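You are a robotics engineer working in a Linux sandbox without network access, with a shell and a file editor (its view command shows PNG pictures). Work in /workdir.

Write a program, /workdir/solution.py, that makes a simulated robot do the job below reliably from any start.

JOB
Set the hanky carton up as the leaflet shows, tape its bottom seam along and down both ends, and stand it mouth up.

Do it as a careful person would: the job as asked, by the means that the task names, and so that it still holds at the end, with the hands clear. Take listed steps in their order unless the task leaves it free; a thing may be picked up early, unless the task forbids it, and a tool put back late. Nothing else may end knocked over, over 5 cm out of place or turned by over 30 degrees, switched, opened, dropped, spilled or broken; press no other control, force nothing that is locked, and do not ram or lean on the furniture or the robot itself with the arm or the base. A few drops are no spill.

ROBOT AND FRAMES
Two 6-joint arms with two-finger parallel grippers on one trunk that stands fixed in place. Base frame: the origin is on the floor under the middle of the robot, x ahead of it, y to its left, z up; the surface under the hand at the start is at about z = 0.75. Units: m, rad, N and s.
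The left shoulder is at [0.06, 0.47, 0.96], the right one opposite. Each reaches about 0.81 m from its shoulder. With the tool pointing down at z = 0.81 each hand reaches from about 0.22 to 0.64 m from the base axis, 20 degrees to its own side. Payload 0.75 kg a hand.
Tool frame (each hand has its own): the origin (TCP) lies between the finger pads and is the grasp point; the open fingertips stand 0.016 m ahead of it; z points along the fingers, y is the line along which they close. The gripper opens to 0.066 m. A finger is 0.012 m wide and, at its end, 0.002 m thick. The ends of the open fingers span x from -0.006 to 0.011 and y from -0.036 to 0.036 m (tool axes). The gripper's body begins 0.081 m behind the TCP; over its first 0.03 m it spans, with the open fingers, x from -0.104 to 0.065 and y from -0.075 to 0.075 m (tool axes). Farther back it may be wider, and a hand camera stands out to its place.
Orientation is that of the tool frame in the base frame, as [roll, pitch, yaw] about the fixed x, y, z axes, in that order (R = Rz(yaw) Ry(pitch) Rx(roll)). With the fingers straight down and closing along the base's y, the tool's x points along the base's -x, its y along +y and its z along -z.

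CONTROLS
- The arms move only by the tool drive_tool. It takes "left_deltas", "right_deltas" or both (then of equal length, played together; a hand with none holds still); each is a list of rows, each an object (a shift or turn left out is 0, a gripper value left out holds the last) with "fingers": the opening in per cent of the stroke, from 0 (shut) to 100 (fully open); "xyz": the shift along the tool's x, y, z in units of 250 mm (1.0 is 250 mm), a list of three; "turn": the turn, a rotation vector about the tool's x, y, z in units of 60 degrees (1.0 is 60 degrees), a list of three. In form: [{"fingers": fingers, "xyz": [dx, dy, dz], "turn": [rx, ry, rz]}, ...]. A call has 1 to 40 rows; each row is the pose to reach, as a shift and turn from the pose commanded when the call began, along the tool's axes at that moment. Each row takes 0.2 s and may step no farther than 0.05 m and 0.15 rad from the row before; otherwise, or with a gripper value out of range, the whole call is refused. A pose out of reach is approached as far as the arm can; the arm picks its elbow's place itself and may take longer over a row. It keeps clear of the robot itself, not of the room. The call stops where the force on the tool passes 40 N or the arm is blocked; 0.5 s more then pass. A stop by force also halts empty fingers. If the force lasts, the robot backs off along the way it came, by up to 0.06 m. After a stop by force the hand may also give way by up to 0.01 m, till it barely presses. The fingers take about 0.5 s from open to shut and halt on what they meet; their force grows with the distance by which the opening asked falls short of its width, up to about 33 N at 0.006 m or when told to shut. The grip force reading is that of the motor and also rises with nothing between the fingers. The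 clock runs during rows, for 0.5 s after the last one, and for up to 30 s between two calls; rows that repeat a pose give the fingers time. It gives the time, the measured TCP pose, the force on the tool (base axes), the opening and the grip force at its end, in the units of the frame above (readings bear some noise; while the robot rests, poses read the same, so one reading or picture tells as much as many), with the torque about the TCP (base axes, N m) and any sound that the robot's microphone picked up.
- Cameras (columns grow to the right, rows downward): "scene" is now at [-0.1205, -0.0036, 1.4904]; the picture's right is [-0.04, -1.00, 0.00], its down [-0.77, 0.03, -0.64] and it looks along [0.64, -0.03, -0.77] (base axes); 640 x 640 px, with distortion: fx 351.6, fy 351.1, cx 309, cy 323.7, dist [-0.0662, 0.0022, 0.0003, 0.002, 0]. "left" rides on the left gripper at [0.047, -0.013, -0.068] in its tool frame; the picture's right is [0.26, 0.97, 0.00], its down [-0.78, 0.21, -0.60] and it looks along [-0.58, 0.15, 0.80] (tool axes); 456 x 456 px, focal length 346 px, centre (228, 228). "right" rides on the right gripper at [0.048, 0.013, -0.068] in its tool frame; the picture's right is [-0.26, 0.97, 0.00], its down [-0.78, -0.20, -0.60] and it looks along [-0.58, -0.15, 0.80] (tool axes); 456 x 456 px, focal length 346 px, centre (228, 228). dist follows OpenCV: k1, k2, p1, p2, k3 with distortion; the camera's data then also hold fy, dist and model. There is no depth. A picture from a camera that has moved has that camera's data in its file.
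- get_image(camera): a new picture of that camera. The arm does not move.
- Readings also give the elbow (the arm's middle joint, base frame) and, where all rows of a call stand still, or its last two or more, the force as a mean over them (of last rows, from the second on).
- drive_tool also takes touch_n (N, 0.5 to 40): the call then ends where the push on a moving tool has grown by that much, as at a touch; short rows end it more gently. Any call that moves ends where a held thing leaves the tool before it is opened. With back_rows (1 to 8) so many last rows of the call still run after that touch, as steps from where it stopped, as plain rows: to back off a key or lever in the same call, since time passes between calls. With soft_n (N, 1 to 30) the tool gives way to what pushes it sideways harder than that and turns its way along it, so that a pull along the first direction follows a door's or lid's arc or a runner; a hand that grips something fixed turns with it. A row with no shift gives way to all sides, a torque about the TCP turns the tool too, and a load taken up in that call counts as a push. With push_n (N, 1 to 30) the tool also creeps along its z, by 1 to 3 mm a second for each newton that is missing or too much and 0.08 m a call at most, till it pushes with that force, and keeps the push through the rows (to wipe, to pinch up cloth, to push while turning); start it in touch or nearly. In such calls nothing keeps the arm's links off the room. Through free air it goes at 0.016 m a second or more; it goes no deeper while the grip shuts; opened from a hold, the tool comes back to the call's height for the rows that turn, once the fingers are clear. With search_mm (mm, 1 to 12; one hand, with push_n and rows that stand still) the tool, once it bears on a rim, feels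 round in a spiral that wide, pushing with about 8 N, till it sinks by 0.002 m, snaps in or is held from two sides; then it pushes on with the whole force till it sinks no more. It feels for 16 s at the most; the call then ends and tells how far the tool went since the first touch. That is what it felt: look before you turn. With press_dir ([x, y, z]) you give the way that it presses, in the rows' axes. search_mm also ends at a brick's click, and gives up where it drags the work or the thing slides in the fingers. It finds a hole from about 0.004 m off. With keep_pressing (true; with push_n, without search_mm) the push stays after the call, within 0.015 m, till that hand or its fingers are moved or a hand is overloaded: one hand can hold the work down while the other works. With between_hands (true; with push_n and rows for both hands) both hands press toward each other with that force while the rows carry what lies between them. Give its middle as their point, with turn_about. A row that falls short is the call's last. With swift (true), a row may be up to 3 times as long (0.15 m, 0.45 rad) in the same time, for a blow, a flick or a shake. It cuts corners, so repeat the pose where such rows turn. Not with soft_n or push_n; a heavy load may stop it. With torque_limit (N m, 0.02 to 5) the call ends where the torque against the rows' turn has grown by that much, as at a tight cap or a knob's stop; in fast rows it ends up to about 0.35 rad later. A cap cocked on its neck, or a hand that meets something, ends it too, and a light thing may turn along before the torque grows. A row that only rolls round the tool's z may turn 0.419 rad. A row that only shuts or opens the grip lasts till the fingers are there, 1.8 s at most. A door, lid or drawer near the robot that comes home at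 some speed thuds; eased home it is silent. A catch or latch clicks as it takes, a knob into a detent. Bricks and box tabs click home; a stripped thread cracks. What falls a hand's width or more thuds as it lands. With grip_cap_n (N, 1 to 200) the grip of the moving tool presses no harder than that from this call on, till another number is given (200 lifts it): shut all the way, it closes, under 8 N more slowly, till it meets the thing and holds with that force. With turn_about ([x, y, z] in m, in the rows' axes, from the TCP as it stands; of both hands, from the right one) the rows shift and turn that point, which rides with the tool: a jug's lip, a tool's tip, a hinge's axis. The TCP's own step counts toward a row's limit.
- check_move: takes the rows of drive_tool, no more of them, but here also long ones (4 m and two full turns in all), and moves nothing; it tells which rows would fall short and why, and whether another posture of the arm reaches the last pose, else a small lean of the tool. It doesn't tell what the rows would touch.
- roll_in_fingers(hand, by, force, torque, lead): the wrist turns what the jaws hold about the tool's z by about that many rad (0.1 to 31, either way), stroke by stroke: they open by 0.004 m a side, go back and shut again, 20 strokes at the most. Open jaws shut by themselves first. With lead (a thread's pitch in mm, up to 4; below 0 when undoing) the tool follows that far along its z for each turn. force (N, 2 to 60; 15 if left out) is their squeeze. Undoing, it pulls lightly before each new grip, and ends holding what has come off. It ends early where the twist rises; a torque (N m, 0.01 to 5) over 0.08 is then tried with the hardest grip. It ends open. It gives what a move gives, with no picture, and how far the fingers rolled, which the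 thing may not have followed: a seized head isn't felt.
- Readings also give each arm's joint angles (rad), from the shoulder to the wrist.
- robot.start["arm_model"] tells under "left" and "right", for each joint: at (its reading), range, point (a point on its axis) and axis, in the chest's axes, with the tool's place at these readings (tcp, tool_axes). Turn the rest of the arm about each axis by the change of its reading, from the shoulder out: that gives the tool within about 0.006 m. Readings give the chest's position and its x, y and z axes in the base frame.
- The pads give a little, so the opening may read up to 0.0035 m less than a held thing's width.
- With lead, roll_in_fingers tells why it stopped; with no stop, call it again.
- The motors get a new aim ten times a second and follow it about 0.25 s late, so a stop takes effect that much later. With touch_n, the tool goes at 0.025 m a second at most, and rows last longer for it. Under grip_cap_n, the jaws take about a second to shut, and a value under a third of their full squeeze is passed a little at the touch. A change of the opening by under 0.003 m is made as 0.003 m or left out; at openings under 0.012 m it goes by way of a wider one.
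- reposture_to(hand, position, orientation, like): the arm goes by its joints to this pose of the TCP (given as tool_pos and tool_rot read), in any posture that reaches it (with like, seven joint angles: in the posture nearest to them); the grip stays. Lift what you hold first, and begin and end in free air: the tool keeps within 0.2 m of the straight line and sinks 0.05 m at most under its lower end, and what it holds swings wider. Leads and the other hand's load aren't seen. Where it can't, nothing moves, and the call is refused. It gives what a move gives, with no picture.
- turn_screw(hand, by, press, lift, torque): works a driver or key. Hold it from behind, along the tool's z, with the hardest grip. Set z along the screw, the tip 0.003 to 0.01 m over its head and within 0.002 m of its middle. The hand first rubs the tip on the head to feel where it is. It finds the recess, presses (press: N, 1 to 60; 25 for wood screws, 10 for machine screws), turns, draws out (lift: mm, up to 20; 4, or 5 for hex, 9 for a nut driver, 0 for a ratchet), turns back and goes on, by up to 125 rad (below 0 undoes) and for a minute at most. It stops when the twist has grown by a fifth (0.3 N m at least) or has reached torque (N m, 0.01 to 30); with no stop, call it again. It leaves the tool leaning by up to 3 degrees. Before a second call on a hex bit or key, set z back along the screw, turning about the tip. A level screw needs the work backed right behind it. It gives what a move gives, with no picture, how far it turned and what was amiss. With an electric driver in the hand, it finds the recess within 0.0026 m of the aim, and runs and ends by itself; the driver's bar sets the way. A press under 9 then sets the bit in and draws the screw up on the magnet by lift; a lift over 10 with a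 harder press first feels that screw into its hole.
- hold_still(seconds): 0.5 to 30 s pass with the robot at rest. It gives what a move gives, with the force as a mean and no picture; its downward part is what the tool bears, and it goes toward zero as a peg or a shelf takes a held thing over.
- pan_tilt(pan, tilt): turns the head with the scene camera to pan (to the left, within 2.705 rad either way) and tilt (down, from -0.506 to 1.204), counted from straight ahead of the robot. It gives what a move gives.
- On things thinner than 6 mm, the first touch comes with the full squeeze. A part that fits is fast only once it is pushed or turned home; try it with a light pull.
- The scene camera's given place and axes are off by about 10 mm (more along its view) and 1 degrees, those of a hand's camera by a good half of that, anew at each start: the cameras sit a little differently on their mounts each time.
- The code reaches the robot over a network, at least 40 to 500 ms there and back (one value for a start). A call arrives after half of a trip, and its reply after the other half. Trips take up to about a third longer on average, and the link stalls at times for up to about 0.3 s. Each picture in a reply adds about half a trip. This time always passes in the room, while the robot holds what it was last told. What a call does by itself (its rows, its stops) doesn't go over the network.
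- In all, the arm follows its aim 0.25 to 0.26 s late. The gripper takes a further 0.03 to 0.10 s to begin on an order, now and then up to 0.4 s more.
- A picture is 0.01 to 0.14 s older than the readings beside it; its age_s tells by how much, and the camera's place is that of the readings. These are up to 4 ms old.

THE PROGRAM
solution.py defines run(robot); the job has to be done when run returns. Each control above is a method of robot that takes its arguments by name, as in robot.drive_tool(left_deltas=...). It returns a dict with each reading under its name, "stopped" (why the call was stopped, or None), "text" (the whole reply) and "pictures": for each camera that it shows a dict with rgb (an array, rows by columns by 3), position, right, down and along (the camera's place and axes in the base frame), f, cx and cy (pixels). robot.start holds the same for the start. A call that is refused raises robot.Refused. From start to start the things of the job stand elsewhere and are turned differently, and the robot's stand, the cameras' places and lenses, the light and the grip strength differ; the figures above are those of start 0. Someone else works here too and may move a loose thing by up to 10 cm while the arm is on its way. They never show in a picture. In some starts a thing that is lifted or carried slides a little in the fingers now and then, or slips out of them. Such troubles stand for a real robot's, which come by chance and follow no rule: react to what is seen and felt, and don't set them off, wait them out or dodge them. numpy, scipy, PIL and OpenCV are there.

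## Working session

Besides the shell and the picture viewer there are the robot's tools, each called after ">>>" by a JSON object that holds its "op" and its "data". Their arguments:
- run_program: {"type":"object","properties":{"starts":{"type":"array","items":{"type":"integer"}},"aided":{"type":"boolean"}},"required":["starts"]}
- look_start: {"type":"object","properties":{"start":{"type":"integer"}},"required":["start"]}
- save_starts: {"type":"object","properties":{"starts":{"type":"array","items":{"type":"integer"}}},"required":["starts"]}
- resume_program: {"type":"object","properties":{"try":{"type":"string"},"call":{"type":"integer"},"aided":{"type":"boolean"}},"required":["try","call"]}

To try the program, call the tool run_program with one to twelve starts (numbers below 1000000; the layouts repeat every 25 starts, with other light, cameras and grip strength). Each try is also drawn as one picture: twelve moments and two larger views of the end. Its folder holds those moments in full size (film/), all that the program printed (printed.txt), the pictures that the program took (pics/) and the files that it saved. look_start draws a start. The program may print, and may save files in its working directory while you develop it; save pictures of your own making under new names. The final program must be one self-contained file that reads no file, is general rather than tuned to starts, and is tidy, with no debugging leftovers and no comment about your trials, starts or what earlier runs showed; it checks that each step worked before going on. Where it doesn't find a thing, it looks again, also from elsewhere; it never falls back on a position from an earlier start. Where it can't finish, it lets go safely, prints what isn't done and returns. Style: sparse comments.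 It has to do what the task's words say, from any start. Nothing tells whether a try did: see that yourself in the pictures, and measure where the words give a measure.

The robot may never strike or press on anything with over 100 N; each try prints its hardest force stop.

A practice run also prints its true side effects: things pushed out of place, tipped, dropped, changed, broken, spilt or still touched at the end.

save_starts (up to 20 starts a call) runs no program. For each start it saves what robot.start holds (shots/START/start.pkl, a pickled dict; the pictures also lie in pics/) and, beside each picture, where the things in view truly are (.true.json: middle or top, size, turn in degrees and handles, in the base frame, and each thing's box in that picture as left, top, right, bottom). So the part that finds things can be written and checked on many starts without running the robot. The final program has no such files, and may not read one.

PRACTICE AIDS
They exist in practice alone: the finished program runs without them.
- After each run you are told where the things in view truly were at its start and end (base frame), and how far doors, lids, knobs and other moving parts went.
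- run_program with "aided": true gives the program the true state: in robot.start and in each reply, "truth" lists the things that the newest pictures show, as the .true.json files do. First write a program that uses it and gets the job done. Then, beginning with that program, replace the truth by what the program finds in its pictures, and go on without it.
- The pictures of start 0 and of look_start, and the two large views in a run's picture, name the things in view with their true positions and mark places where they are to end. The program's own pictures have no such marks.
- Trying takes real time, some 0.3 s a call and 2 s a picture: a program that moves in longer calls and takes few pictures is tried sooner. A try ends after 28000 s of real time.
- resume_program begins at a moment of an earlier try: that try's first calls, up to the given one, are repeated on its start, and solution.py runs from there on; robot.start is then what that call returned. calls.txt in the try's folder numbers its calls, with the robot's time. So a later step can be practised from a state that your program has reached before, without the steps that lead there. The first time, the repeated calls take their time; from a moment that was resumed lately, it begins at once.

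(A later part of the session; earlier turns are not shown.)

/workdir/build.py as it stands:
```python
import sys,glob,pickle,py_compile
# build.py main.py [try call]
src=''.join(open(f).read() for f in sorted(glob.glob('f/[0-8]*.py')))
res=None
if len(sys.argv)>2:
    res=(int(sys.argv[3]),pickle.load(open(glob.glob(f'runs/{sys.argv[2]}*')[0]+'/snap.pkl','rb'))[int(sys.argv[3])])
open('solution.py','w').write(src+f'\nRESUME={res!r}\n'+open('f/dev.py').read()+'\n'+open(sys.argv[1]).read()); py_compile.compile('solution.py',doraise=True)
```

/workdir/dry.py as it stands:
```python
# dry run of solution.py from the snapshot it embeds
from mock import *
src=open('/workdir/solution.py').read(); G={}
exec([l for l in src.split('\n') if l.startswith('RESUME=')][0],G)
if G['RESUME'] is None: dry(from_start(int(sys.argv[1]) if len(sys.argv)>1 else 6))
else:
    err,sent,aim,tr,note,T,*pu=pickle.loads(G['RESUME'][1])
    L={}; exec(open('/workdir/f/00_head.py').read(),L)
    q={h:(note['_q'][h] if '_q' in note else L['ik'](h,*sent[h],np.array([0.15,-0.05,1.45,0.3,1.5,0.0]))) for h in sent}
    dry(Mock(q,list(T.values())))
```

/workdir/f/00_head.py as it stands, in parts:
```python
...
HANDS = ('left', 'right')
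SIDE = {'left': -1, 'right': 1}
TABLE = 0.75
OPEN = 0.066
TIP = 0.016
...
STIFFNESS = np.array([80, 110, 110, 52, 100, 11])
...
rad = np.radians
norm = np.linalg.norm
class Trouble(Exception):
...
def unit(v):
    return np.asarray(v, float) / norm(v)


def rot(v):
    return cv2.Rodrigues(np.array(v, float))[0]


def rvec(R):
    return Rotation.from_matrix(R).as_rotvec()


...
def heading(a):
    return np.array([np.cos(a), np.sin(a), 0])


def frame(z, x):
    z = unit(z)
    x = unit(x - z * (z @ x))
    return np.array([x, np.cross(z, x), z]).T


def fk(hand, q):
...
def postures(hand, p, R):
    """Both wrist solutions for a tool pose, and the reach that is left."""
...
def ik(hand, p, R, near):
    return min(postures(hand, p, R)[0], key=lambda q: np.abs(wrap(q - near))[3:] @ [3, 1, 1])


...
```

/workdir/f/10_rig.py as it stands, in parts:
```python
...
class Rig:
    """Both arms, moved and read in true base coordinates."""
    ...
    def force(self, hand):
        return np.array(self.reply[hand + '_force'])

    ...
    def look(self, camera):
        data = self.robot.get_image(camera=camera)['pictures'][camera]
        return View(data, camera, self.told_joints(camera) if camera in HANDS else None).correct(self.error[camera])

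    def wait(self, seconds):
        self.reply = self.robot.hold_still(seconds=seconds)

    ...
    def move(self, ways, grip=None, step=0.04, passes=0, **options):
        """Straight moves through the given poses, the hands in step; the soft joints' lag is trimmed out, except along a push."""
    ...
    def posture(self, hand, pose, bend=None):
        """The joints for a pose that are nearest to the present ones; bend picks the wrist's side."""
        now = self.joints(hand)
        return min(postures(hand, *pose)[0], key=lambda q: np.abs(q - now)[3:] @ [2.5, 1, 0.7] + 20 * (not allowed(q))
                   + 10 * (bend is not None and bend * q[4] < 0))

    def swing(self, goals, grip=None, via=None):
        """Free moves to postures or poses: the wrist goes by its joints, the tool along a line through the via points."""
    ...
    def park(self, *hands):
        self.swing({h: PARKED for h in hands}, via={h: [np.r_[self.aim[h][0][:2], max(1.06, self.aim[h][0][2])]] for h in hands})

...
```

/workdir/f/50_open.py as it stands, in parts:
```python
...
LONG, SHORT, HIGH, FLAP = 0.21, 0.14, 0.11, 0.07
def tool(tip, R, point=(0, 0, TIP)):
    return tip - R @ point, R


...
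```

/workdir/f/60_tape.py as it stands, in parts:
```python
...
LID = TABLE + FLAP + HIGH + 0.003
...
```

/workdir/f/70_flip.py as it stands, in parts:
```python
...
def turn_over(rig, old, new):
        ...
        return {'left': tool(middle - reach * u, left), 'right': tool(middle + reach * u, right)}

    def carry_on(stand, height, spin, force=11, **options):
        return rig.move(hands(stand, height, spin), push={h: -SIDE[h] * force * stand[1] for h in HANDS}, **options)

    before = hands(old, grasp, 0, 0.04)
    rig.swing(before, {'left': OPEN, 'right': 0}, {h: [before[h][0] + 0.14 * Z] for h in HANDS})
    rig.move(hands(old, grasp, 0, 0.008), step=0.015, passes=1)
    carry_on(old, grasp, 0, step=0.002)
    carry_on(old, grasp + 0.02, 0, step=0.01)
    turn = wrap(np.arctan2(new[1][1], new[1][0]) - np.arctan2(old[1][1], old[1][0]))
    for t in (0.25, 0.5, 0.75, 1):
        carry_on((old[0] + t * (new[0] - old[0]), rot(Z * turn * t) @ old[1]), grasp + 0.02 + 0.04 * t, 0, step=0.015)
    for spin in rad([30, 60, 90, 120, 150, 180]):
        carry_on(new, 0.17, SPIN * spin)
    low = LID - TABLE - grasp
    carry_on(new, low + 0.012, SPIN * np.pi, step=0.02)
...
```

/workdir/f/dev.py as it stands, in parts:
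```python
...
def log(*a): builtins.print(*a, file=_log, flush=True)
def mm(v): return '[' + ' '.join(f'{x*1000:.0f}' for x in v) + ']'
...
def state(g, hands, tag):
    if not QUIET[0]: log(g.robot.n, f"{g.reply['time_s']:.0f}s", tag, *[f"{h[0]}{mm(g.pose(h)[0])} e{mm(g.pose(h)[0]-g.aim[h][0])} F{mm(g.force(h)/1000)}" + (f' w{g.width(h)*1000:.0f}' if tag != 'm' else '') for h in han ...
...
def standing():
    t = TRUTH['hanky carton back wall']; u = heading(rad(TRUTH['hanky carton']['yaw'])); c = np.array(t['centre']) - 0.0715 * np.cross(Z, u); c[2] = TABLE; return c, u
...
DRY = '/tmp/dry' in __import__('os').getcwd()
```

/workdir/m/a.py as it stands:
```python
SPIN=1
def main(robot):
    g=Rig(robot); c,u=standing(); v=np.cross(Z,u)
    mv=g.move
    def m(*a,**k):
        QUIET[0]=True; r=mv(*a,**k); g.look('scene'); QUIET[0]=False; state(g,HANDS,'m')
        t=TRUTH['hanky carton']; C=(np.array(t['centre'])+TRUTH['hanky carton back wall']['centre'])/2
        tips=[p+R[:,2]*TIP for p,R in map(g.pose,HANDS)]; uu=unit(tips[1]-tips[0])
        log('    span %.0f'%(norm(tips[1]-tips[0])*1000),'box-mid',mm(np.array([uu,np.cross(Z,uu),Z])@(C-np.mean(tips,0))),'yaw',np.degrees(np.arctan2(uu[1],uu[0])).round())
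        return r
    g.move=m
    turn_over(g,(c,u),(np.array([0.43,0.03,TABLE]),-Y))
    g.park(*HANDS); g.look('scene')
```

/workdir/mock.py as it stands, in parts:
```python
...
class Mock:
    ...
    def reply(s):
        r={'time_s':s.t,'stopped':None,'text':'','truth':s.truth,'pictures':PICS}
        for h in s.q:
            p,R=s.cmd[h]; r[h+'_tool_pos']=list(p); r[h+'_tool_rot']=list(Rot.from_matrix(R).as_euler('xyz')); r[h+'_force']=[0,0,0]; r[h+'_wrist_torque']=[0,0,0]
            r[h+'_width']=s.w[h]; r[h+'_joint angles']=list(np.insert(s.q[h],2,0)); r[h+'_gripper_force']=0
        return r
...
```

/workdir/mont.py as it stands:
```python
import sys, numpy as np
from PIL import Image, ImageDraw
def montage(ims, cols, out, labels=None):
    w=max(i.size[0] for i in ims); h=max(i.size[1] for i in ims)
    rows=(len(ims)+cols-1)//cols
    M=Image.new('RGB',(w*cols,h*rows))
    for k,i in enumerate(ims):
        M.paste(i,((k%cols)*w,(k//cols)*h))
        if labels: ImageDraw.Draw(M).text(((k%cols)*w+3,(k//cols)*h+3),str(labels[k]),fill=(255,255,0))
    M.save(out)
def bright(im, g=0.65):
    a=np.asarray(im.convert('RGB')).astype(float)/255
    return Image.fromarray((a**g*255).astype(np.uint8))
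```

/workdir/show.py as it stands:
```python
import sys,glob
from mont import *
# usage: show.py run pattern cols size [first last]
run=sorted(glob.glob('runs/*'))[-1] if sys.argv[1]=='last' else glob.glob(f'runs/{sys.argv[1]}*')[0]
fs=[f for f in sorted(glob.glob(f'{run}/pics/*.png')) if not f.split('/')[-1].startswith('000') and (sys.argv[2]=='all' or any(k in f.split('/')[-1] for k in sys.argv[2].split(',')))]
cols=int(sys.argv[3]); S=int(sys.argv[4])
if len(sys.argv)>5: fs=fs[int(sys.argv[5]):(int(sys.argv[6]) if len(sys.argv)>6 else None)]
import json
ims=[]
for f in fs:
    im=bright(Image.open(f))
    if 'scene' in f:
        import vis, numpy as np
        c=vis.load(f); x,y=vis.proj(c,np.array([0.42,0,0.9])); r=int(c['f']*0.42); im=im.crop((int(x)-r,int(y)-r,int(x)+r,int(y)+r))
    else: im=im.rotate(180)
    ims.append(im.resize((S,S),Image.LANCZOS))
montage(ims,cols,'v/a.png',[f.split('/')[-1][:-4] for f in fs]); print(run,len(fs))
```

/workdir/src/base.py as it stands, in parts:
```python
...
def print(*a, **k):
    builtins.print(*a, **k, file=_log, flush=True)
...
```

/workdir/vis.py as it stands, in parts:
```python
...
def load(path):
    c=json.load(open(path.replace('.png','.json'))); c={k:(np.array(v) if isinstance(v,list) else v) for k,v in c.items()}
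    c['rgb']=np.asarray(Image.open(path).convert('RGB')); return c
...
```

View /workdir/v/a.png

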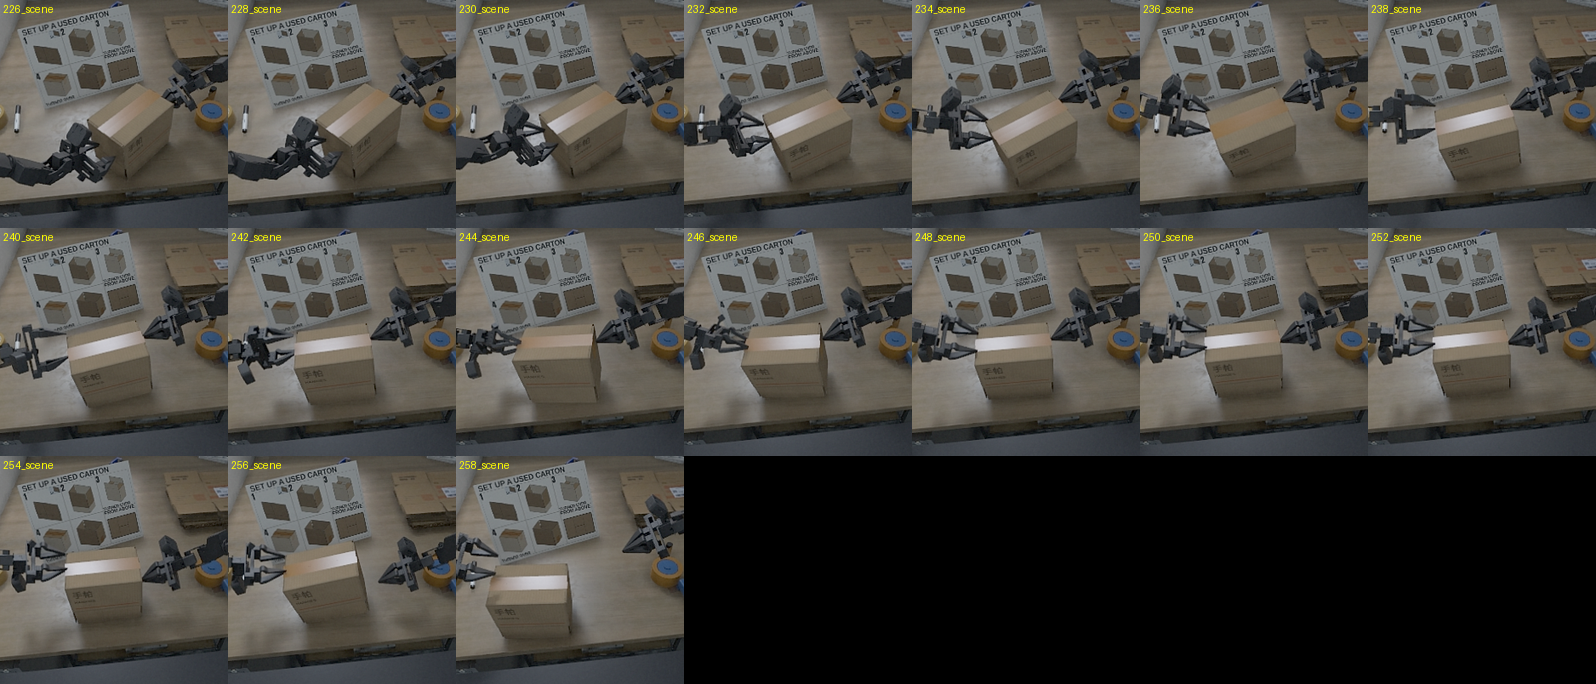

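```bash
cd /workdir && python3 - <<'EOF'
from lib import *
out=[]
for d in sorted(glob.glob('runs/0[2-4]*')):
    try: rec=pickle.load(open(d+'/rec.pkl','rb'))
    except Exception: continue
    for e in rec:
        if len(e)!=4: continue
        n,r,sent,hs=e
        for h in hs:
            p=np.array(r[h+'_tool_pos']); R=Rotation.from_euler('xyz',r[h+'_tool_rot']).as_matrix(); q=np.delete(r[h+'_joint angles'],2)
            if r['stopped']: continue
            out.append((norm(p-sent[h][0]),d[5:8],n,h,np.degrees(norm(rvec(R@sent[h][1].T))),np.degrees(ik(h,*sent[h],q)-ik(h,p,R,q)),norm(r[h+'_force']),r[h+'_width']))
out.sort(key=lambda o:-o[0])
for o in out[:28]: print(f'{o[0]*1000:.0f}',*o[1:4],f'{o[4]:.1f}',o[5].round(1),f'F{o[6]:.0f} w{o[7]:.3f}')
for p,az in (([0.503,-0.139,0.867],105),([0.43,-0.08,0.9],90)):
    R=frame(heading(rad(az))*np.cos(rad(28))-Z*np.sin(rad(28)),-Z); q=postures('right',np.array(p),R)[0][0]; J=fk('right',q)[2]
    for u in (heading(rad(132)),Y): print(J[:3]@(np.r_[u,0,0,0]@J/STIFFNESS)*1000, np.degrees(np.r_[u,0,0,0]@J/STIFFNESS))
EOF
```

```text
94 038 202 right 6.5 [-0.3 -7.8  0.7 -2.2 -0.5 -2.1] F10 w0.022
92 025 92 right 12.0 [ 3.5  6.5  2.4 -1.5  2.3  1.9] F39 w0.007
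89 038 200 right 6.8 [ 0.1 -6.9 -0.6 -1.5 -0.1 -1.4] F33 w0.022
79 025 90 right 9.6 [ 4.6  4.9  2.  -1.   1.3  1.5] F36 w0.007
79 025 88 right 9.7 [ 3.5  5.6  2.2 -2.4  0.6  2.9] F37 w0.007
73 021 43 left 6.7 [ 7.2 -1.7 -0.6  2.9  0.1 -0.1] F23 w0.066
73 032 105 left 6.0 [ 6.   1.4  0.9  1.6 -0.1  1.1] F18 w0.000
69 042 186 right 7.1 [ 7.  -0.8  0.3  1.1  0.7  0. ] F17 w0.000
64 020 38 left 3.2 [ 5.9 -2.  -1.3  2.4 -0.5  4.9] F20 w0.066
63 021 42 left 5.7 [ 6.5 -1.8 -0.4  1.6  0.   0.4] F16 w0.066
61 020 39 left 3.6 [ 5.5 -2.1  0.2  3.7 -0.8  2.8] F18 w0.066
61 021 38 left 6.3 [ 6.  -1.7  0.1  2.4 -0.3 -1.1] F18 w0.066
60 021 39 left 6.4 [ 6.  -1.6  0.   2.6 -0.2 -1.4] F18 w0.066
59 021 40 left 6.4 [ 5.9 -1.6  0.1  2.7  0.2 -1.6] F18 w0.066
59 027 101 left 6.0 [5.3 0.3 1.2 0.1 0.8 0.8] F19 w0.000
59 021 41 left 6.0 [ 5.9 -1.5  0.2  2.6  0.2 -1.1] F18 w0.066
58 025 87 right 7.4 [ 1.3  4.5  1.8 -2.5 -0.2  2.6] F31 w0.006
57 022 40 left 3.8 [ 5.8 -0.7 -0.3  2.  -0.2  1.8] F17 w0.066
57 020 48 left 3.5 [ 6.2  0.3 -0.3  2.3 -0.2  3.6] F22 w0.066
57 020 40 left 3.3 [ 5.3 -1.5  0.4  3.5 -0.4  2.3] F18 w0.066
57 020 41 left 3.1 [ 5.6 -1.3  0.3  3.2 -0.3  2.4] F18 w0.066
56 021 43 right 3.8 [ 5.3 -1.5 -1.8  1.8 -0.6  5.2] F23 w0.066
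55 020 47 left 3.3 [ 6.   0.1 -0.1  2.5 -0.3  3.4] F21 w0.066
55 020 42 left 3.3 [ 5.5 -1.1  0.2  3.   0.1  2.3] F19 w0.066
55 020 37 left 2.6 [ 5.2 -2.  -0.9  1.6 -0.3  3.9] F16 w0.066
54 020 46 left 3.4 [ 5.8  0.1 -0.   2.4 -0.2  3.3] F20 w0.066
54 020 44 left 3.2 [ 5.7 -0.4  0.4  2.4 -0.3  2.8] F21 w0.066
54 024 40 left 4.2 [ 5.4 -0.6 -0.3  1.7  0.1  1. ] F14 w0.066
[-2.712  3.02  -0.24 ] [0.394 0.02  0.053 0.033 0.068 0.   ]
[-1.504  2.709  0.612] [ 0.317 -0.015 -0.041  0.11  -0.002 -0.   ]
[-3.026  2.46  -0.111] [ 0.384  0.007  0.032 -0.009  0.086 -0.   ]
[-1.446  2.008  0.738] [ 0.265 -0.016 -0.076  0.068  0.028  0.   ]
```

```bash
cd /workdir && sed -i 's/force=11, /force=10, /; s/    carry_on(old, grasp, 0, step=0.002)/    for force in (3, 6.5, 10):\n        carry_on(old, grasp, 0, force, step=0.004)/' f/70_flip.py && sed -i 's/^        return r$/        if g.reply["stopped"] or abs((C-np.mean(tips,0))@np.cross(Z,uu))>0.04: raise Trouble("x")\n        return r/' m/a.py && python3 build.py m/a.py 041 175 && python3 dry.py
```

```text
(no output)
```

>>> {"op": "resume_program", "data": {"try": "041_start6", "call": 175, "aided": true}}

```text
start 6: the program ran to its end; ended at 298 s after 10 calls; force stops 0; side effects: hanky carton right is still touched; hanky carton left is still touched; picture: runs/043_start6/film.png
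truly, at the start (base frame, m): hanky carton middle [0.466, 0.077, 0.751], turned -97.0 degrees; hanky carton left bottom flap middle [0.384, 0.123, 0.757], turned to 0.0 degrees (shut 90.0, open 0.0); hanky carton back bottom flap middle [0.359, -0.05, 0.76], turned to 0.0 degrees (shut 90.0, open 0.0); hanky carton front bottom flap middle [0.377, 0.089, 0.751], turned to 0.0 degrees (shut 90.0, open 0.0); hanky carton left wall middle [0.471, 0.112, 0.757], turned to 2.0 degrees (shut 90.0, open 0.0); hanky carton back wall middle [0.449, -0.062, 0.76], turned to 178.0 degrees (shut 90.0, open 0.0); hanky carton left top flap middle [0.557, 0.101, 0.757], turned to 0.0 degrees (shut 90.0, open 0.0); hanky carton back top flap middle [0.538, -0.073, 0.76], turned to 0.0 degrees (shut 90.0, open 0.0); blue tape gun middle [0.466, -0.352, 0.779], turned 8.0 degrees; marker pen middle [0.605, 0.375, 0.759], turned 7.0 degrees; new tape roll middle [0.605, 0.465, 0.774], turned -90.0 degrees
truly, at the end (base frame, m): hanky carton middle [0.368, -0.09, 0.875], turned -48.0 degrees; hanky carton right wall middle [0.492, -0.121, 0.875], turned to 90.7 degrees (shut 90.0, open 0.0); hanky carton left wall middle [0.35, 0.038, 0.875], turned to 90.7 degrees (shut 90.0, open 0.0); hanky carton left top flap middle [0.35, 0.038, 0.788], turned to -0.0 degrees (shut 90.0, open 0.0); hanky carton left bottom flap middle [0.374, 0.012, 0.927], turned to 90.0 degrees (shut 90.0, open 0.0); hanky carton right top flap middle [0.492, -0.121, 0.788], turned to 0.1 degrees (shut 90.0, open 0.0); hanky carton front bottom flap middle [0.395, -0.066, 0.93], turned to 90.3 degrees (shut 90.0, open 0.0); hanky carton back wall middle [0.474, 0.007, 0.875], turned to 89.3 degrees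 (shut 90.0, open 0.0); hanky carton back bottom flap middle [0.448, -0.017, 0.93], turned to 90.3 degrees (shut 90.0, open 0.0); hanky carton front top flap middle [0.369, -0.089, 0.785], turned to 0.9 degrees (shut 90.0, open 0.0); hanky carton back top flap middle [0.475, 0.007, 0.785], turned to -1.0 degrees (shut 90.0, open 0.0); blue tape gun middle [0.474, -0.348, 0.779], turned 10.0 degrees; carton leaflet middle [0.796, 0.104, 0.883], turned -73.0 degrees; flat cup carton first short base flap middle [0.814, -0.371, 0.786], turned to 0.1 degrees (shut 90.0, open 0.0); used tissue carton first short base flap middle [0.842, -0.357, 0.818], turned to -8.8 degrees (shut 90.0, open 0.0); flat biscuit carton first short base flap middle [0.83, -0.37, 0.792], turned to 0.1 degrees (shut 90.0, open 0.0)
truly, parts that move: hanky carton left bottom flap turns from 90 (shut) to 0 (open) degrees: 0 at the start, 0 to 90 on the way, 90 at the end; hanky carton back bottom flap turns from 90 (shut) to 0 (open) degrees: 0 at the start, 0 to 90.3 on the way, 90.3 at the end; hanky carton front bottom flap turns from 90 (shut) to 0 (open) degrees: 0 at the start, 0 to 90.3 on the way, 90.3 at the end; hanky carton left wall turns from 90 (shut) to 0 (open) degrees: 2 at the start, 2 to 90.7 on the way, 90.7 at the end; hanky carton back wall turns from 90 (shut) to 0 (open) degrees: 178 at the start, 89.3 to 178 on the way, 89.3 at the end; hanky carton left top flap turns from 90 (shut) to 0 (open) degrees: 0 at the start, 0 to 0 on the way, -0 at the end; hanky carton back top flap turns from 90 (shut) to 0 (open) degrees: 0 at the start, -1.1 to 0 on the way, -1 at the end; hanky carton right wall turns from 90 (shut) to 0 (open) degrees: 90.7 at the start, 90.7 to 90.7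 on the way, 90.7 at the end
```

```bash
cd /workdir && ./L | sed 's/W=.*rB=9.//' | cut -c1-190
```

```text
/workdir/runs/043_start6
176 292s sw l[318 79 870] e[3 -0 3] F[1 -1 1] w66 r[526 -163 867] e[0 2 -0] F[1 2 1] w0  [372 -91 875] -48/90
179 294s m l[338 56 868] e[1 0 0] F[-1 3 1] r[503 -140 867] e[-1 1 -0] F[6 2 -2]  [372 -91 875] -48/90
    span 230 box-mid [2 -1 15] yaw -48.0
181 295s m l[339 49 867] e[-3 -1 -0] F[-6 7 1] r[498 -138 866] e[-1 -3 -2] F[8 -4 -2]  [368 -88 875] -49/90
    span 219 box-mid [-3 2 16] yaw -48.0
183 296s m l[340 49 867] e[-2 -1 -0] F[-11 12 2] r[497 -139 866] e[-2 -4 -2] F[14 -8 -3]  [368 -89 875] -49/90
    span 218 box-mid [-3 1 16] yaw -49.0
  !! 184 drive_tool stopped in row 1 (right hand): the arm was blocked (hand on something outside); the commanded pose is now the measured one
185 298s m l[340 48 868] e[0 0 0] F[-1 1 0] r[498 -140 870] e[0 0 0] F[-1 -1 0]  [368 -90 875] -48/90
    span 219 box-mid [-3 1 13] yaw -49.0
ENDED Trouble('x')
```

```bash
cd /workdir && grep -h "blocked (hand" runs/*/log.txt runs/*/printed.txt | cut -c1-150 | head; grep -l "blocked (hand" runs/*/log.txt runs/*/printed.txt; python3 - <<'EOF'
from lib import *
for d in sorted(glob.glob('runs/0[2-4]*')):
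    try: rec=pickle.load(open(d+'/rec.pkl','rb'))
    except Exception: continue
    last={}
    for e in rec:
        if len(e)!=4: continue
        n,r,sent,hs=e
        for h in HANDS:
            p=np.array(r[h+'_tool_pos']); s=sent[h][0]
            if h in hs and h in last and not r['stopped']:
                p0,s0,t0=last[h]
                if norm(p-s)>0.036 and norm(p-p0)<0.004: print(d[5:8],n,h,f"moved {norm(p-p0)*1000:.0f} cmd {norm(s-s0)*1000:.0f} lag {norm(p0-s0)*1000:.0f}->{norm(p-s)*1000:.0f} dt {r['time_s']-t0:.1f} w{r[h+'_width']:.3f} F{norm(r[h+'_force']):.0f}")
            last[h]=(p,s,r['time_s'])
EOF
```

```text
   !! ['stops so far: 1', 'stopped in row 3 (left hand): the arm was blocked (hand on something outside); the commanded pose is now the measured one']
   !! ['stopped in row 1 (right hand): the arm was blocked (hand on something outside); the comman']
   !! ['stopped in row 3 (left hand): the arm was blocked (hand on something outside); the command']
  !! 46 drive_tool stopped in row 1 (left hand): the arm was blocked (hand on something outside); the commanded pose is now the measured one
  !! 44 drive_tool stopped in row 4 (left hand): the arm was blocked (hand on something outside); the commanded pose is now the measured one
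  !! 180 drive_tool stopped in row 5 (right hand): the arm was blocked (hand on something outside); the commanded pose is now the measured one
  !! 182 drive_tool stopped in row 3 (right hand): the arm was blocked (hand on something outside); the commanded pose is now the measured one
  !! 184 drive_tool stopped in row 3 (right hand): the arm was blocked (hand on something outside); the commanded pose is now the measured one
  !! 184 drive_tool stopped in row 1 (right hand): the arm was blocked (hand on something outside); the commanded pose is now the measured one
runs/007_start6/log.txt
runs/010_start6/log.txt
runs/011_start6/log.txt
runs/019_start6/log.txt
runs/021_start6/log.txt
runs/042_start6/log.txt
runs/043_start6/log.txt
020 35 left moved 2 cmd 13 lag 35->47 dt 0.9 w0.065 F22
020 41 left moved 3 cmd 4 lag 57->57 dt 0.8 w0.066 F18
020 41 right moved 3 cmd 5 lag 46->49 dt 0.8 w0.066 F15
020 42 left moved 2 cmd 3 lag 57->55 dt 0.9 w0.066 F19
020 42 right moved 2 cmd 3 lag 49->50 dt 0.9 w0.066 F16
020 43 right moved 2 cmd 2 lag 50->52 dt 0.8 w0.066 F17
020 44 left moved 3 cmd 4 lag 54->54 dt 1.0 w0.066 F21
020 45 left moved 3 cmd 3 lag 54->53 dt 0.8 w0.066 F18
020 45 right moved 2 cmd 4 lag 52->51 dt 0.8 w0.066 F20
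020 46 left moved 1 cmd 2 lag 53->54 dt 1.0 w0.066 F20
020 46 right moved 4 cmd 3 lag 51->48 dt 1.0 w0.066 F20
020 47 left moved 2 cmd 2 lag 54->55 dt 0.8 w0.066 F21
020 47 right moved 2 cmd 3 lag 48->46 dt 0.8 w0.066 F21
020 48 left moved 1 cmd 1 lag 55->57 dt 0.9 w0.066 F22
020 48 right moved 1 cmd 4 lag 46->43 dt 0.9 w0.066 F20
021 39 left moved 3 cmd 3 lag 61->60 dt 0.8 w0.066 F18
021 39 right moved 4 cmd 4 lag 39->38 dt 0.8 w0.066 F14
021 40 left moved 2 cmd 2 lag 60->59 dt 0.9 w0.066 F18
021 40 right moved 2 cmd 2 lag 38->37 dt 0.9 w0.066 F15
021 41 left moved 3 cmd 1 lag 59->59 dt 1.1 w0.066 F18
022 39 left moved 3 cmd 12 lag 38->49 dt 1.3 w0.066 F18
024 39 left moved 1 cmd 14 lag 41->52 dt 1.2 w0.066 F14
024 88 left moved 3 cmd 21 lag 19->37 dt 1.0 w0.000 F27
025 85 right moved 1 cmd 15 lag 22->37 dt 0.8 w0.005 F19
036 138 left moved 2 cmd 39 lag 12->37 dt 0.8 w0.000 F19
042 194 right moved 3 cmd 4 lag 43->45 dt 2.1 w0.000 F15
042 196 right moved 4 cmd 2 lag 45->45 dt 2.2 w0.000 F14
043 182 right moved 2 cmd 28 lag 27->54 dt 1.0 w0.000 F16
```

```bash
cd /workdir && sed -i 's/force=10, /force=7, /; s/(3, 6.5, 10)/(3, 7)/' f/70_flip.py && sed -i "s/^    mv=g.move/    g.load['right']=(0,0*Z,0*Z); mv=g.move/" m/a.py && python3 build.py m/a.py 041 175 && python3 dry.py
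```

```text
(no output)
```

>>> {"op": "resume_program", "data": {"try": "041_start6", "call": 175, "aided": true}}

```text
start 6: the program ran to its end; ended at 303 s after 16 calls; force stops 0; side effects: hanky carton right is still touched; hanky carton left is still touched; picture: runs/044_start6/film.png
truly, at the start (base frame, m): hanky carton middle [0.466, 0.077, 0.751], turned -97.0 degrees; hanky carton left bottom flap middle [0.384, 0.123, 0.757], turned to 0.0 degrees (shut 90.0, open 0.0); hanky carton back bottom flap middle [0.359, -0.05, 0.76], turned to 0.0 degrees (shut 90.0, open 0.0); hanky carton front bottom flap middle [0.377, 0.089, 0.751], turned to 0.0 degrees (shut 90.0, open 0.0); hanky carton left wall middle [0.471, 0.112, 0.757], turned to 2.0 degrees (shut 90.0, open 0.0); hanky carton back wall middle [0.449, -0.062, 0.76], turned to 178.0 degrees (shut 90.0, open 0.0); hanky carton left top flap middle [0.557, 0.101, 0.757], turned to 0.0 degrees (shut 90.0, open 0.0); hanky carton back top flap middle [0.538, -0.073, 0.76], turned to 0.0 degrees (shut 90.0, open 0.0); blue tape gun middle [0.466, -0.352, 0.779], turned 8.0 degrees; marker pen middle [0.605, 0.375, 0.759], turned 7.0 degrees; new tape roll middle [0.605, 0.465, 0.774], turned -90.0 degrees
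truly, at the end (base frame, m): hanky carton middle [0.319, -0.028, 0.875], turned -69.0 degrees; hanky carton right wall middle [0.424, -0.102, 0.875], turned to 90.7 degrees (shut 90.0, open 0.0); hanky carton right bottom flap middle [0.41, -0.069, 0.927], turned to 90.0 degrees (shut 90.0, open 0.0); hanky carton left wall middle [0.348, 0.098, 0.875], turned to 90.7 degrees (shut 90.0, open 0.0); hanky carton left bottom flap middle [0.361, 0.065, 0.927], turned to 90.0 degrees (shut 90.0, open 0.0); hanky carton back bottom flap middle [0.419, 0.012, 0.93], turned to 90.2 degrees (shut 90.0, open 0.0); hanky carton back wall middle [0.452, 0.024, 0.875], turned to 89.3 degrees (shut 90.0, open 0.0); hanky carton front bottom flap middle [0.352, -0.015, 0.93], turned to 90.3 degrees (shut 90.0, open 0.0); hanky carton left top flap middle [0.348, 0.098, 0.788], turned to -0.0 degrees (shut 90.0, open 0.0); hanky carton back top flap middle [0.453, 0.024, 0.785], turned to -0.7 degrees (shut 90.0, open 0.0); hanky carton front top flap middle [0.32, -0.028, 0.785], turned to 1.1 degrees (shut 90.0, open 0.0); blue tape gun middle [0.474, -0.348, 0.779], turned 10.0 degrees; marker pen middle [0.605, 0.375, 0.759], turned 7.0 degrees; carton leaflet middle [0.796, 0.104, 0.883], turned -73.0 degrees; new tape roll middle [0.605, 0.465, 0.774], turned -90.0 degrees
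truly, parts that move: hanky carton left bottom flap turns from 90 (shut) to 0 (open) degrees: 0 at the start, 0 to 90 on the way, 90 at the end; hanky carton back bottom flap turns from 90 (shut) to 0 (open) degrees: 0 at the start, 0 to 90.3 on the way, 90.2 at the end; hanky carton front bottom flap turns from 90 (shut) to 0 (open) degrees: 0 at the start, 0 to 90.3 on the way, 90.3 at the end; hanky carton left wall turns from 90 (shut) to 0 (open) degrees: 2 at the start, 2 to 90.7 on the way, 90.7 at the end; hanky carton back wall turns from 90 (shut) to 0 (open) degrees: 178 at the start, 89.3 to 178 on the way, 89.3 at the end; hanky carton left top flap turns from 90 (shut) to 0 (open) degrees: 0 at the start, 0 to 0 on the way, -0 at the end; hanky carton back top flap turns from 90 (shut) to 0 (open) degrees: 0 at the start, -1.1 to 0 on the way, -0.7 at the end; hanky carton right wall turns from 90 (shut) to 0 (open) degrees: 90.7 at the start, 90.7 to 90.7 on the way, 90.7 at the end
```

```bash
cd /workdir && ./L | sed 's/W=.*rB=9.//' | cut -c1-190; python3 show.py last all 7 228 1
```

```text
/workdir/runs/044_start6
176 292s sw l[318 80 870] e[3 -0 3] F[1 -1 1] w66 r[525 -162 867] e[-0 2 -1] F[1 2 1] w0  [372 -91 875] -48/90
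179 294s m l[338 56 868] e[1 -0 0] F[-2 3 1] r[504 -140 867] e[-1 1 -0] F[5 2 -2]  [372 -91 875] -48/90
    span 230 box-mid [2 -1 15] yaw -48.0
181 296s m l[342 49 868] e[0 -1 1] F[-4 5 1] r[502 -138 867] e[3 -3 -0] F[7 -2 -2]  [370 -89 875] -48/90
    span 219 box-mid [-3 -0 15] yaw -48.0
183 297s m l[344 47 870] e[2 -3 3] F[-8 9 3] r[502 -140 868] e[3 -5 1] F[8 -6 -0]  [372 -91 876] -48/90
    span 219 box-mid [-3 -0 14] yaw -48.0
185 298s m l[345 47 889] e[3 -2 1] F[-6 7 -4] r[503 -141 885] e[4 -6 -2] F[6 -6 -3]  [372 -92 886] -48/90
    span 219 box-mid [-4 -1 6] yaw -48.0
187 300s m l[366 78 903] e[4 -3 6] F[-1 3 -3] r[490 -135 898] e[6 -6 0] F[9 -4 -2]  [367 -64 875] -58/90
    span 219 box-mid [-3 -1 -18] yaw -59.0
189 301s m l[386 108 909] e[3 -1 1] F[-3 6 -2] r[471 -125 909] e[4 -4 1] F[7 -5 -2]  [342 -40 875] -69/90
    span 220 box-mid [-3 -22 -26] yaw -69.0
191 302s m l[406 129 920] e[-1 -4 2] F[-6 7 1] r[453 -111 921] e[4 -3 4] F[7 -5 -2]  [319 -28 875] -69/90
    span 216 box-mid [1 -46 -38] yaw -78.0
ENDED Trouble('x')
runs/044_start6 6
```

View /workdir/v/a.png

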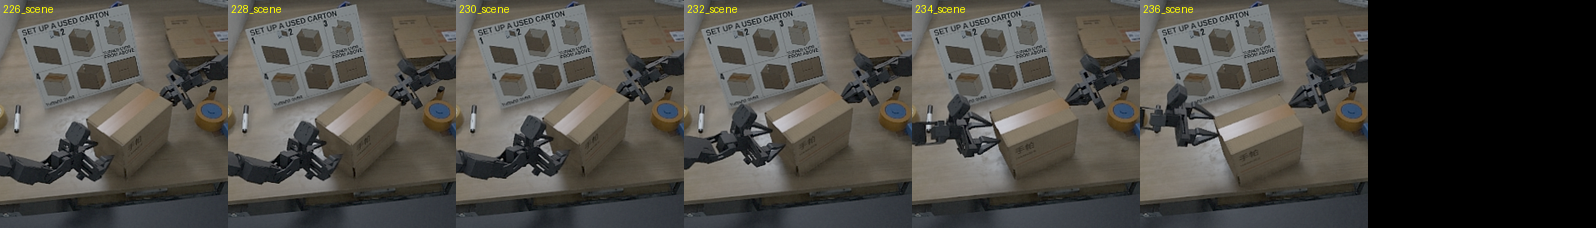

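```bash
cd /workdir && cat > m/a.py <<'EOF'
def main(robot):
    g=Rig(robot); c,u=standing(); v=np.cross(Z,u); QUIET[0]=True
    base=dict(g.aim)
    def rep(tag):
        t=TRUTH['hanky carton']; C=(np.array(t['centre'])+TRUTH['hanky carton back wall']['centre'])/2
        tips=[p+R[:,2]*TIP for p,R in map(g.pose,HANDS)]; uu=unit(tips[1]-tips[0])
        log(tag,g.reply['time_s'],'span %.0f'%(norm(tips[1]-tips[0])*1000),'box-mid',mm(np.array([uu,np.cross(Z,uu),Z])@(C-np.mean(tips,0))),'z',mm([C[2],TRUTH['hanky carton left wall']['centre'][2],TRUTH['hanky carton right wall']['centre'][2]]),t['tilt'],t['yaw'],[round(g.force(h)@u) for h in HANDS])
    def go(dz,f,step):
        g.move({h:(base[h][0]+dz*Z,base[h][1]) for h in HANDS},step=step,push={h:-SIDE[h]*f*u for h in HANDS}); rep(f'dz {dz} f {f}')
    for f in (7,10):
        go(0,f,0.004)
        for dz in (0.005,0.01,0.015,0.02):
            go(dz,f,0.002)
        for k in range(3): g.wait(1); rep('wait')
        go(0,f,0.004)
EOF
python3 build.py m/a.py 044 183 && python3 dry.py
```

```text
(no output)
```

>>> {"op": "resume_program", "data": {"try": "044_start6", "call": 183, "aided": true}}

```text
start 6: the program ran to its end; ended at 322 s after 18 calls; force stops 0; side effects: hanky carton right is still touched; hanky carton left is still touched; picture: runs/045_start6/film.png
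truly, at the start (base frame, m): hanky carton middle [0.466, 0.077, 0.751], turned -97.0 degrees; hanky carton left bottom flap middle [0.384, 0.123, 0.757], turned to 0.0 degrees (shut 90.0, open 0.0); hanky carton back bottom flap middle [0.359, -0.05, 0.76], turned to 0.0 degrees (shut 90.0, open 0.0); hanky carton front bottom flap middle [0.377, 0.089, 0.751], turned to 0.0 degrees (shut 90.0, open 0.0); hanky carton left wall middle [0.471, 0.112, 0.757], turned to 2.0 degrees (shut 90.0, open 0.0); hanky carton back wall middle [0.449, -0.062, 0.76], turned to 178.0 degrees (shut 90.0, open 0.0); hanky carton left top flap middle [0.557, 0.101, 0.757], turned to 0.0 degrees (shut 90.0, open 0.0); hanky carton back top flap middle [0.538, -0.073, 0.76], turned to 0.0 degrees (shut 90.0, open 0.0); blue tape gun middle [0.466, -0.352, 0.779], turned 8.0 degrees; marker pen middle [0.605, 0.375, 0.759], turned 7.0 degrees; new tape roll middle [0.605, 0.465, 0.774], turned -90.0 degrees
truly, at the end (base frame, m): hanky carton middle [0.376, -0.094, 0.877], turned -48.0 degrees; hanky carton left wall middle [0.358, 0.034, 0.875], turned to 90.7 degrees (shut 90.0, open 0.0); hanky carton right wall middle [0.5, -0.125, 0.878], turned to 90.7 degrees (shut 90.0, open 0.0); hanky carton left bottom flap middle [0.382, 0.008, 0.927], turned to 89.9 degrees (shut 90.0, open 0.0); hanky carton right top flap middle [0.501, -0.126, 0.791], turned to 0.1 degrees (shut 90.0, open 0.0); hanky carton left top flap middle [0.359, 0.033, 0.788], turned to -0.0 degrees (shut 90.0, open 0.0); hanky carton front bottom flap middle [0.402, -0.07, 0.931], turned to 90.3 degrees (shut 90.0, open 0.0); hanky carton back bottom flap middle [0.455, -0.02, 0.931], turned to 90.1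 degrees (shut 90.0, open 0.0); hanky carton back wall middle [0.482, 0.003, 0.877], turned to 89.3 degrees (shut 90.0, open 0.0); hanky carton front top flap middle [0.378, -0.094, 0.786], turned to 1.4 degrees (shut 90.0, open 0.0); hanky carton back top flap middle [0.482, 0.002, 0.786], turned to -0.0 degrees (shut 90.0, open 0.0); blue tape gun middle [0.474, -0.348, 0.779], turned 10.0 degrees; carton leaflet middle [0.796, 0.104, 0.883], turned -73.0 degrees; used tissue carton first short base flap middle [0.842, -0.357, 0.818], turned to -8.8 degrees (shut 90.0, open 0.0); flat biscuit carton first short base flap middle [0.83, -0.37, 0.792], turned to 0.1 degrees (shut 90.0, open 0.0); used tissue carton second long base flap middle [0.839, -0.38, 0.808], turned to -0.0 degrees (shut 90.0, open 0.0)
truly, parts that move: hanky carton left bottom flap turns from 90 (shut) to 0 (open) degrees: 0 at the start, 0 to 90 on the way, 89.9 at the end; hanky carton back bottom flap turns from 90 (shut) to 0 (open) degrees: 0 at the start, 0 to 90.3 on the way, 90.1 at the end; hanky carton front bottom flap turns from 90 (shut) to 0 (open) degrees: 0 at the start, 0 to 90.3 on the way, 90.3 at the end; hanky carton left wall turns from 90 (shut) to 0 (open) degrees: 2 at the start, 2 to 90.7 on the way, 90.7 at the end; hanky carton back wall turns from 90 (shut) to 0 (open) degrees: 178 at the start, 89.3 to 178 on the way, 89.3 at the end; hanky carton left top flap turns from 90 (shut) to 0 (open) degrees: 0 at the start, 0 to 0 on the way, -0 at the end; hanky carton back top flap turns from 90 (shut) to 0 (open) degrees: 0 at the start, -1.1 to 0 on the way, -0 at the end; hanky carton right wall turns from 90 (shut) to 0 (open) degrees: 90.7 at the start, 90.7 to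 90.7 on the way, 90.7 at the end
```

```bash
cd /workdir && ./L | cut -c1-190
```

```text
/workdir/runs/045_start6
dz 0 f 7 297.8 span 219 box-mid [-3 0 13] z [877 875 879] 90 -48.0 [-9, 8]
dz 0.005 f 7 299.1 span 219 box-mid [-4 0 9] z [875 875 875] 90 -48.0 [-8, 9]
dz 0.01 f 7 300.3 span 219 box-mid [-3 -1 8] z [876 875 876] 90 -48.0 [-8, 10]
dz 0.015 f 7 301.6 span 219 box-mid [-3 -1 5] z [879 875 883] 90 -48.0 [-9, 9]
dz 0.02 f 7 302.8 span 219 box-mid [-3 -0 -5] z [876 875 876] 90 -48.0 [-9, 8]
wait 304.5 span 219 box-mid [-3 -0 -6] z [876 875 877] 90 -48.0 [-8, 9]
wait 306.1 span 219 box-mid [-3 -0 -6] z [876 875 877] 90 -48.0 [-8, 10]
wait 307.7 span 219 box-mid [-3 -0 -6] z [877 875 878] 90 -48.0 [-9, 10]
dz 0 f 7 309.6 span 219 box-mid [-3 1 9] z [875 875 875] 90 -48.0 [-8, 9]
dz 0 f 10 310.5 span 219 box-mid [-3 -1 14] z [875 875 875] 90 -48.0 [-16, 11]
dz 0.005 f 10 311.8 span 219 box-mid [-3 -2 13] z [875 875 875] 90 -48.0 [-13, 15]
dz 0.01 f 10 313.1 span 219 box-mid [-4 -1 10] z [881 877 885] 90 -48.0 [-11, 12]
dz 0.015 f 10 314.3 span 219 box-mid [-4 -2 10] z [885 882 887] 90 -48.0 [-12, 12]
dz 0.02 f 10 315.5 span 219 box-mid [-3 2 11] z [890 885 895] 90 -49.0 [-12, 13]
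wait 317.2 span 219 box-mid [-3 2 11] z [891 886 896] 90 -49.0 [-11, 13]
wait 318.8 span 219 box-mid [-3 2 10] z [891 886 896] 89 -49.0 [-11, 13]
wait 320.5 span 219 box-mid [-3 2 11] z [892 887 897] 89 -49.0 [-10, 12]
dz 0 f 10 322.3 span 219 box-mid [-4 1 12] z [877 875 878] 90 -48.0 [-12, 11]
```

```bash
cd /workdir && cat > f/70_flip.py <<'EOF'


# ---------------------------------------------------------------- turning it over

def turn_over(rig, place, u, goal):
    """Straddles two opposite upright edges with the open fingers and rolls the carton about that diagonal."""
    diagonal = (LONG + 0.006) * u - (SHORT + 0.006) * np.cross(Z, u)
    axis, grasp = unit(diagonal), FLAP + 0.042
    reach = norm(diagonal) / 2 - 0.031

    def hands(middle, height, spin, gap=0):
        tilt, poses = rad(27) * np.cos(spin), {}
        for h in HANDS:
            R = rot(axis * spin) @ frame(-SIDE[h] * axis * np.cos(tilt) - Z * np.sin(tilt), -Z)
            poses[h] = tool(middle + height * Z + SIDE[h] * (reach + gap) * axis, R)
        return poses

    def bring(middle, height, spin, force=6, **options):
        return rig.move(hands(middle, height, spin), push={h: -SIDE[h] * force * axis for h in HANDS}, **options)

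    before = hands(place, grasp, 0, 0.06)
    rig.swing({h: rig.posture(h, before[h], -1) for h in HANDS}, OPEN, {h: [before[h][0] + 0.14 * Z] for h in HANDS})
    rig.move(hands(place, grasp, 0, 0.012), step=0.015, passes=1)
    for force in (3, 6):
        bring(place, grasp, 0, force, step=0.004)
    bring(place, grasp + 0.02, 0, step=0.005)
    bring(goal, 0.17, 0, step=0.012)
    for spin in rad([30, 60, 90, 120, 150, 180]):
        bring(goal, 0.17, spin)
    low = LID - TABLE - grasp
    bring(goal, low + 0.015, np.pi, step=0.015)
    bring(goal, low - 0.004, np.pi, step=0.004)
    bring(goal, low - 0.004, np.pi, 0)
    rig.move(hands(goal, low + 0.005, np.pi, 0.07), step=0.015)
    rig.move(hands(goal, 0.22, np.pi, 0.09))
EOF
cat > m/a.py <<'EOF'
def main(robot):
    g=Rig(robot); c,u=standing(); v=np.cross(Z,u)
    g.load['right']=(0,0*Z,0*Z); mv=g.move
    def m(*a,**k):
        QUIET[0]=True; r=mv(*a,**k); g.look('scene'); QUIET[0]=False; state(g,HANDS,'m')
        t=TRUTH['hanky carton']; C=(np.array(t['centre'])+TRUTH['hanky carton back wall']['centre'])/2
        tips=[p+R[:,2]*TIP for p,R in map(g.pose,HANDS)]; uu=unit(tips[1]-tips[0])
        log('    span %.0f'%(norm(tips[1]-tips[0])*1000),'box-mid',mm(np.array([uu,np.cross(Z,uu),Z])@(C-np.mean(tips,0))),'yaw',np.degrees(np.arctan2(uu[1],uu[0])).round())
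        if not DRY and (g.reply["stopped"] or abs((C-np.mean(tips,0))@np.cross(Z,uu))>0.04): raise Trouble("x")
        return r
    g.move=m
    turn_over(g,c,u,np.array([0.43,0.0,TABLE]))
    g.park(*HANDS); g.look('scene')
EOF
python3 build.py m/a.py 041 175 && V=1 python3 dry.py
```

```text
call 1 left p=[0.427 0.145 0.875] q=[ 0.44  0.44  2.09 -1.26 -0.82  0.67] margin=135 [] 
call 1 right p=[ 0.444 -0.208  0.87 ] q=[ 0.2   0.6   1.8  -1.85 -1.23  0.87] margin=132 [] 
call 2 left p=[0.435 0.096 0.875] q=[ 0.54  0.5   1.96 -1.22 -0.74  0.73] margin=221 [] 
call 2 right p=[ 0.438 -0.159  0.87 ] q=[ 0.32  0.61  1.77 -1.78 -1.15  0.91] margin=179 [] 
call 3 left p=[0.433 0.099 0.872] q=[ 0.54  0.5   1.97 -1.23 -0.73  0.73] margin=223 [] 
call 3 right p=[ 0.437 -0.163  0.879] q=[ 0.31  0.57  1.79 -1.79 -1.15  0.9 ] margin=182 [] 
call 4 left p=[0.434 0.081 0.877] q=[ 0.58  0.51  1.92 -1.22 -0.72  0.75] margin=212 [] 
call 4 right p=[ 0.431 -0.143  0.869] q=[ 0.36  0.61  1.77 -1.77 -1.13  0.92] margin=177 [] 
call 5 left p=[0.433 0.076 0.877] q=[ 0.59  0.52  1.91 -1.22 -0.71  0.76] margin=210 [] 
call 5 right p=[ 0.43  -0.136  0.879] q=[ 0.37  0.59  1.77 -1.76 -1.12  0.92] margin=177 [] 
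call 6 left p=[0.436 0.075 0.91 ] q=[ 0.58  0.45  1.91 -1.28 -0.7   0.83] margin=208 [] 
call 6 right p=[ 0.429 -0.135  0.902] q=[ 0.37  0.54  1.76 -1.79 -1.14  0.98] margin=176 [] 
call 7 left p=[0.434 0.117 0.944] q=[ 0.48  0.32  1.98 -1.43 -0.77  0.95] margin=214 [] 
call 7 right p=[ 0.433 -0.094  0.941] q=[ 0.45  0.52  1.64 -1.81 -1.11  1.14] margin=152 [] 
call 8 left p=[0.433 0.122 0.928] q=[ 0.55  0.32  2.13 -0.92 -0.7   0.03] margin=231 [] 
call 8 right p=[ 0.43  -0.097  0.928] q=[ 0.47  0.47  1.86 -1.47 -0.97  0.37] margin=163 [] 
call 9 left p=[0.439 0.126 0.91 ] q=[ 0.52  0.47  2.16 -0.71 -1.02 -0.71] margin=265 [] 
call 9 right p=[ 0.435 -0.098  0.914] q=[ 0.44  0.61  1.87 -1.24 -1.19 -0.36] margin=200 [] 
call 10 left p=[0.447 0.123 0.92 ] q=[ 0.43  0.58  2.02 -0.94 -1.24 -1.14] margin=235 [] 
call 10 right p=[ 0.439 -0.096  0.92 ] q=[ 0.41  0.74  1.67 -1.37 -1.42 -0.81] margin=158 [] 
call 11 left p=[0.452 0.119 0.93 ] q=[ 0.38  0.58  1.87 -1.27 -1.21 -1.43] margin=199 [] 
call 11 right p=[ 0.442 -0.094  0.926] q=[ 0.4   0.78  1.46 -1.61 -1.48 -1.14] margin=116 [] 
call 12 left p=[0.448 0.114 0.947] q=[ 0.41  0.46  1.83 -1.49 -1.03 -1.71] margin=192 [] 
call 12 right p=[ 0.441 -0.091  0.942] q=[ 0.42  0.66  1.45 -1.81 -1.35 -1.49] margin=112 [] 
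call 13 left p=[0.439 0.117 0.936] q=[ 0.49  0.34  1.97 -1.42 -0.75 -2.19] margin=199 [] 
call 13 right p=[ 0.437 -0.092  0.935] q=[ 0.46  0.53  1.64 -1.8  -1.09 -1.99] margin=121 [] 
call 14 left p=[0.436 0.116 0.849] q=[ 0.49  0.56  1.99 -1.21 -0.81 -2.51] margin=224 [] 
call 14 right p=[ 0.429 -0.093  0.844] q=[ 0.46  0.72  1.66 -1.7  -1.08 -2.22] margin=153 [] 
call 15 left p=[0.442 0.116 0.832] q=[ 0.49  0.61  1.96 -1.17 -0.81 -2.57] margin=222 [] 
call 15 right p=[ 0.436 -0.091  0.829] q=[ 0.46  0.76  1.64 -1.68 -1.06 -2.26] margin=151 [] 
call 16 left p=[0.447 0.128 0.82 ] q=[ 0.47  0.62  1.97 -1.17 -0.78 -2.55] margin=223 [] 
call 16 right p=[ 0.448 -0.105  0.824] q=[ 0.43  0.76  1.64 -1.69 -1.04 -2.24] margin=152 [] 
call 17 left p=[0.429 0.197 0.844] q=[ 0.3   0.5   2.16 -1.29 -0.92 -2.63] margin=238 [] 
call 17 right p=[ 0.45  -0.177  0.843] q=[ 0.27  0.69  1.74 -1.79 -1.17 -2.31] margin=161 [] 
call 18 left p=[0.425 0.214 0.998] q=[ 0.24  0.09  2.11 -1.64 -0.95 -2.09] margin=258 [] 
call 18 right p=[ 0.454 -0.199  0.989] q=[ 0.22  0.38  1.68 -1.94 -1.32 -1.96] margin=159 [] 
call 19 left p=[0.428 0.354 1.134] q=[ 0.1  -0.05  1.45  0.41  1.54 -0.02] margin=114 [] 
call 19 right p=[ 0.439 -0.35   1.126] q=[ 0.14 -0.03  1.44  0.33  1.49  0.03] margin=114 ['16:jump0.7', '17:jump1.0'] 
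```

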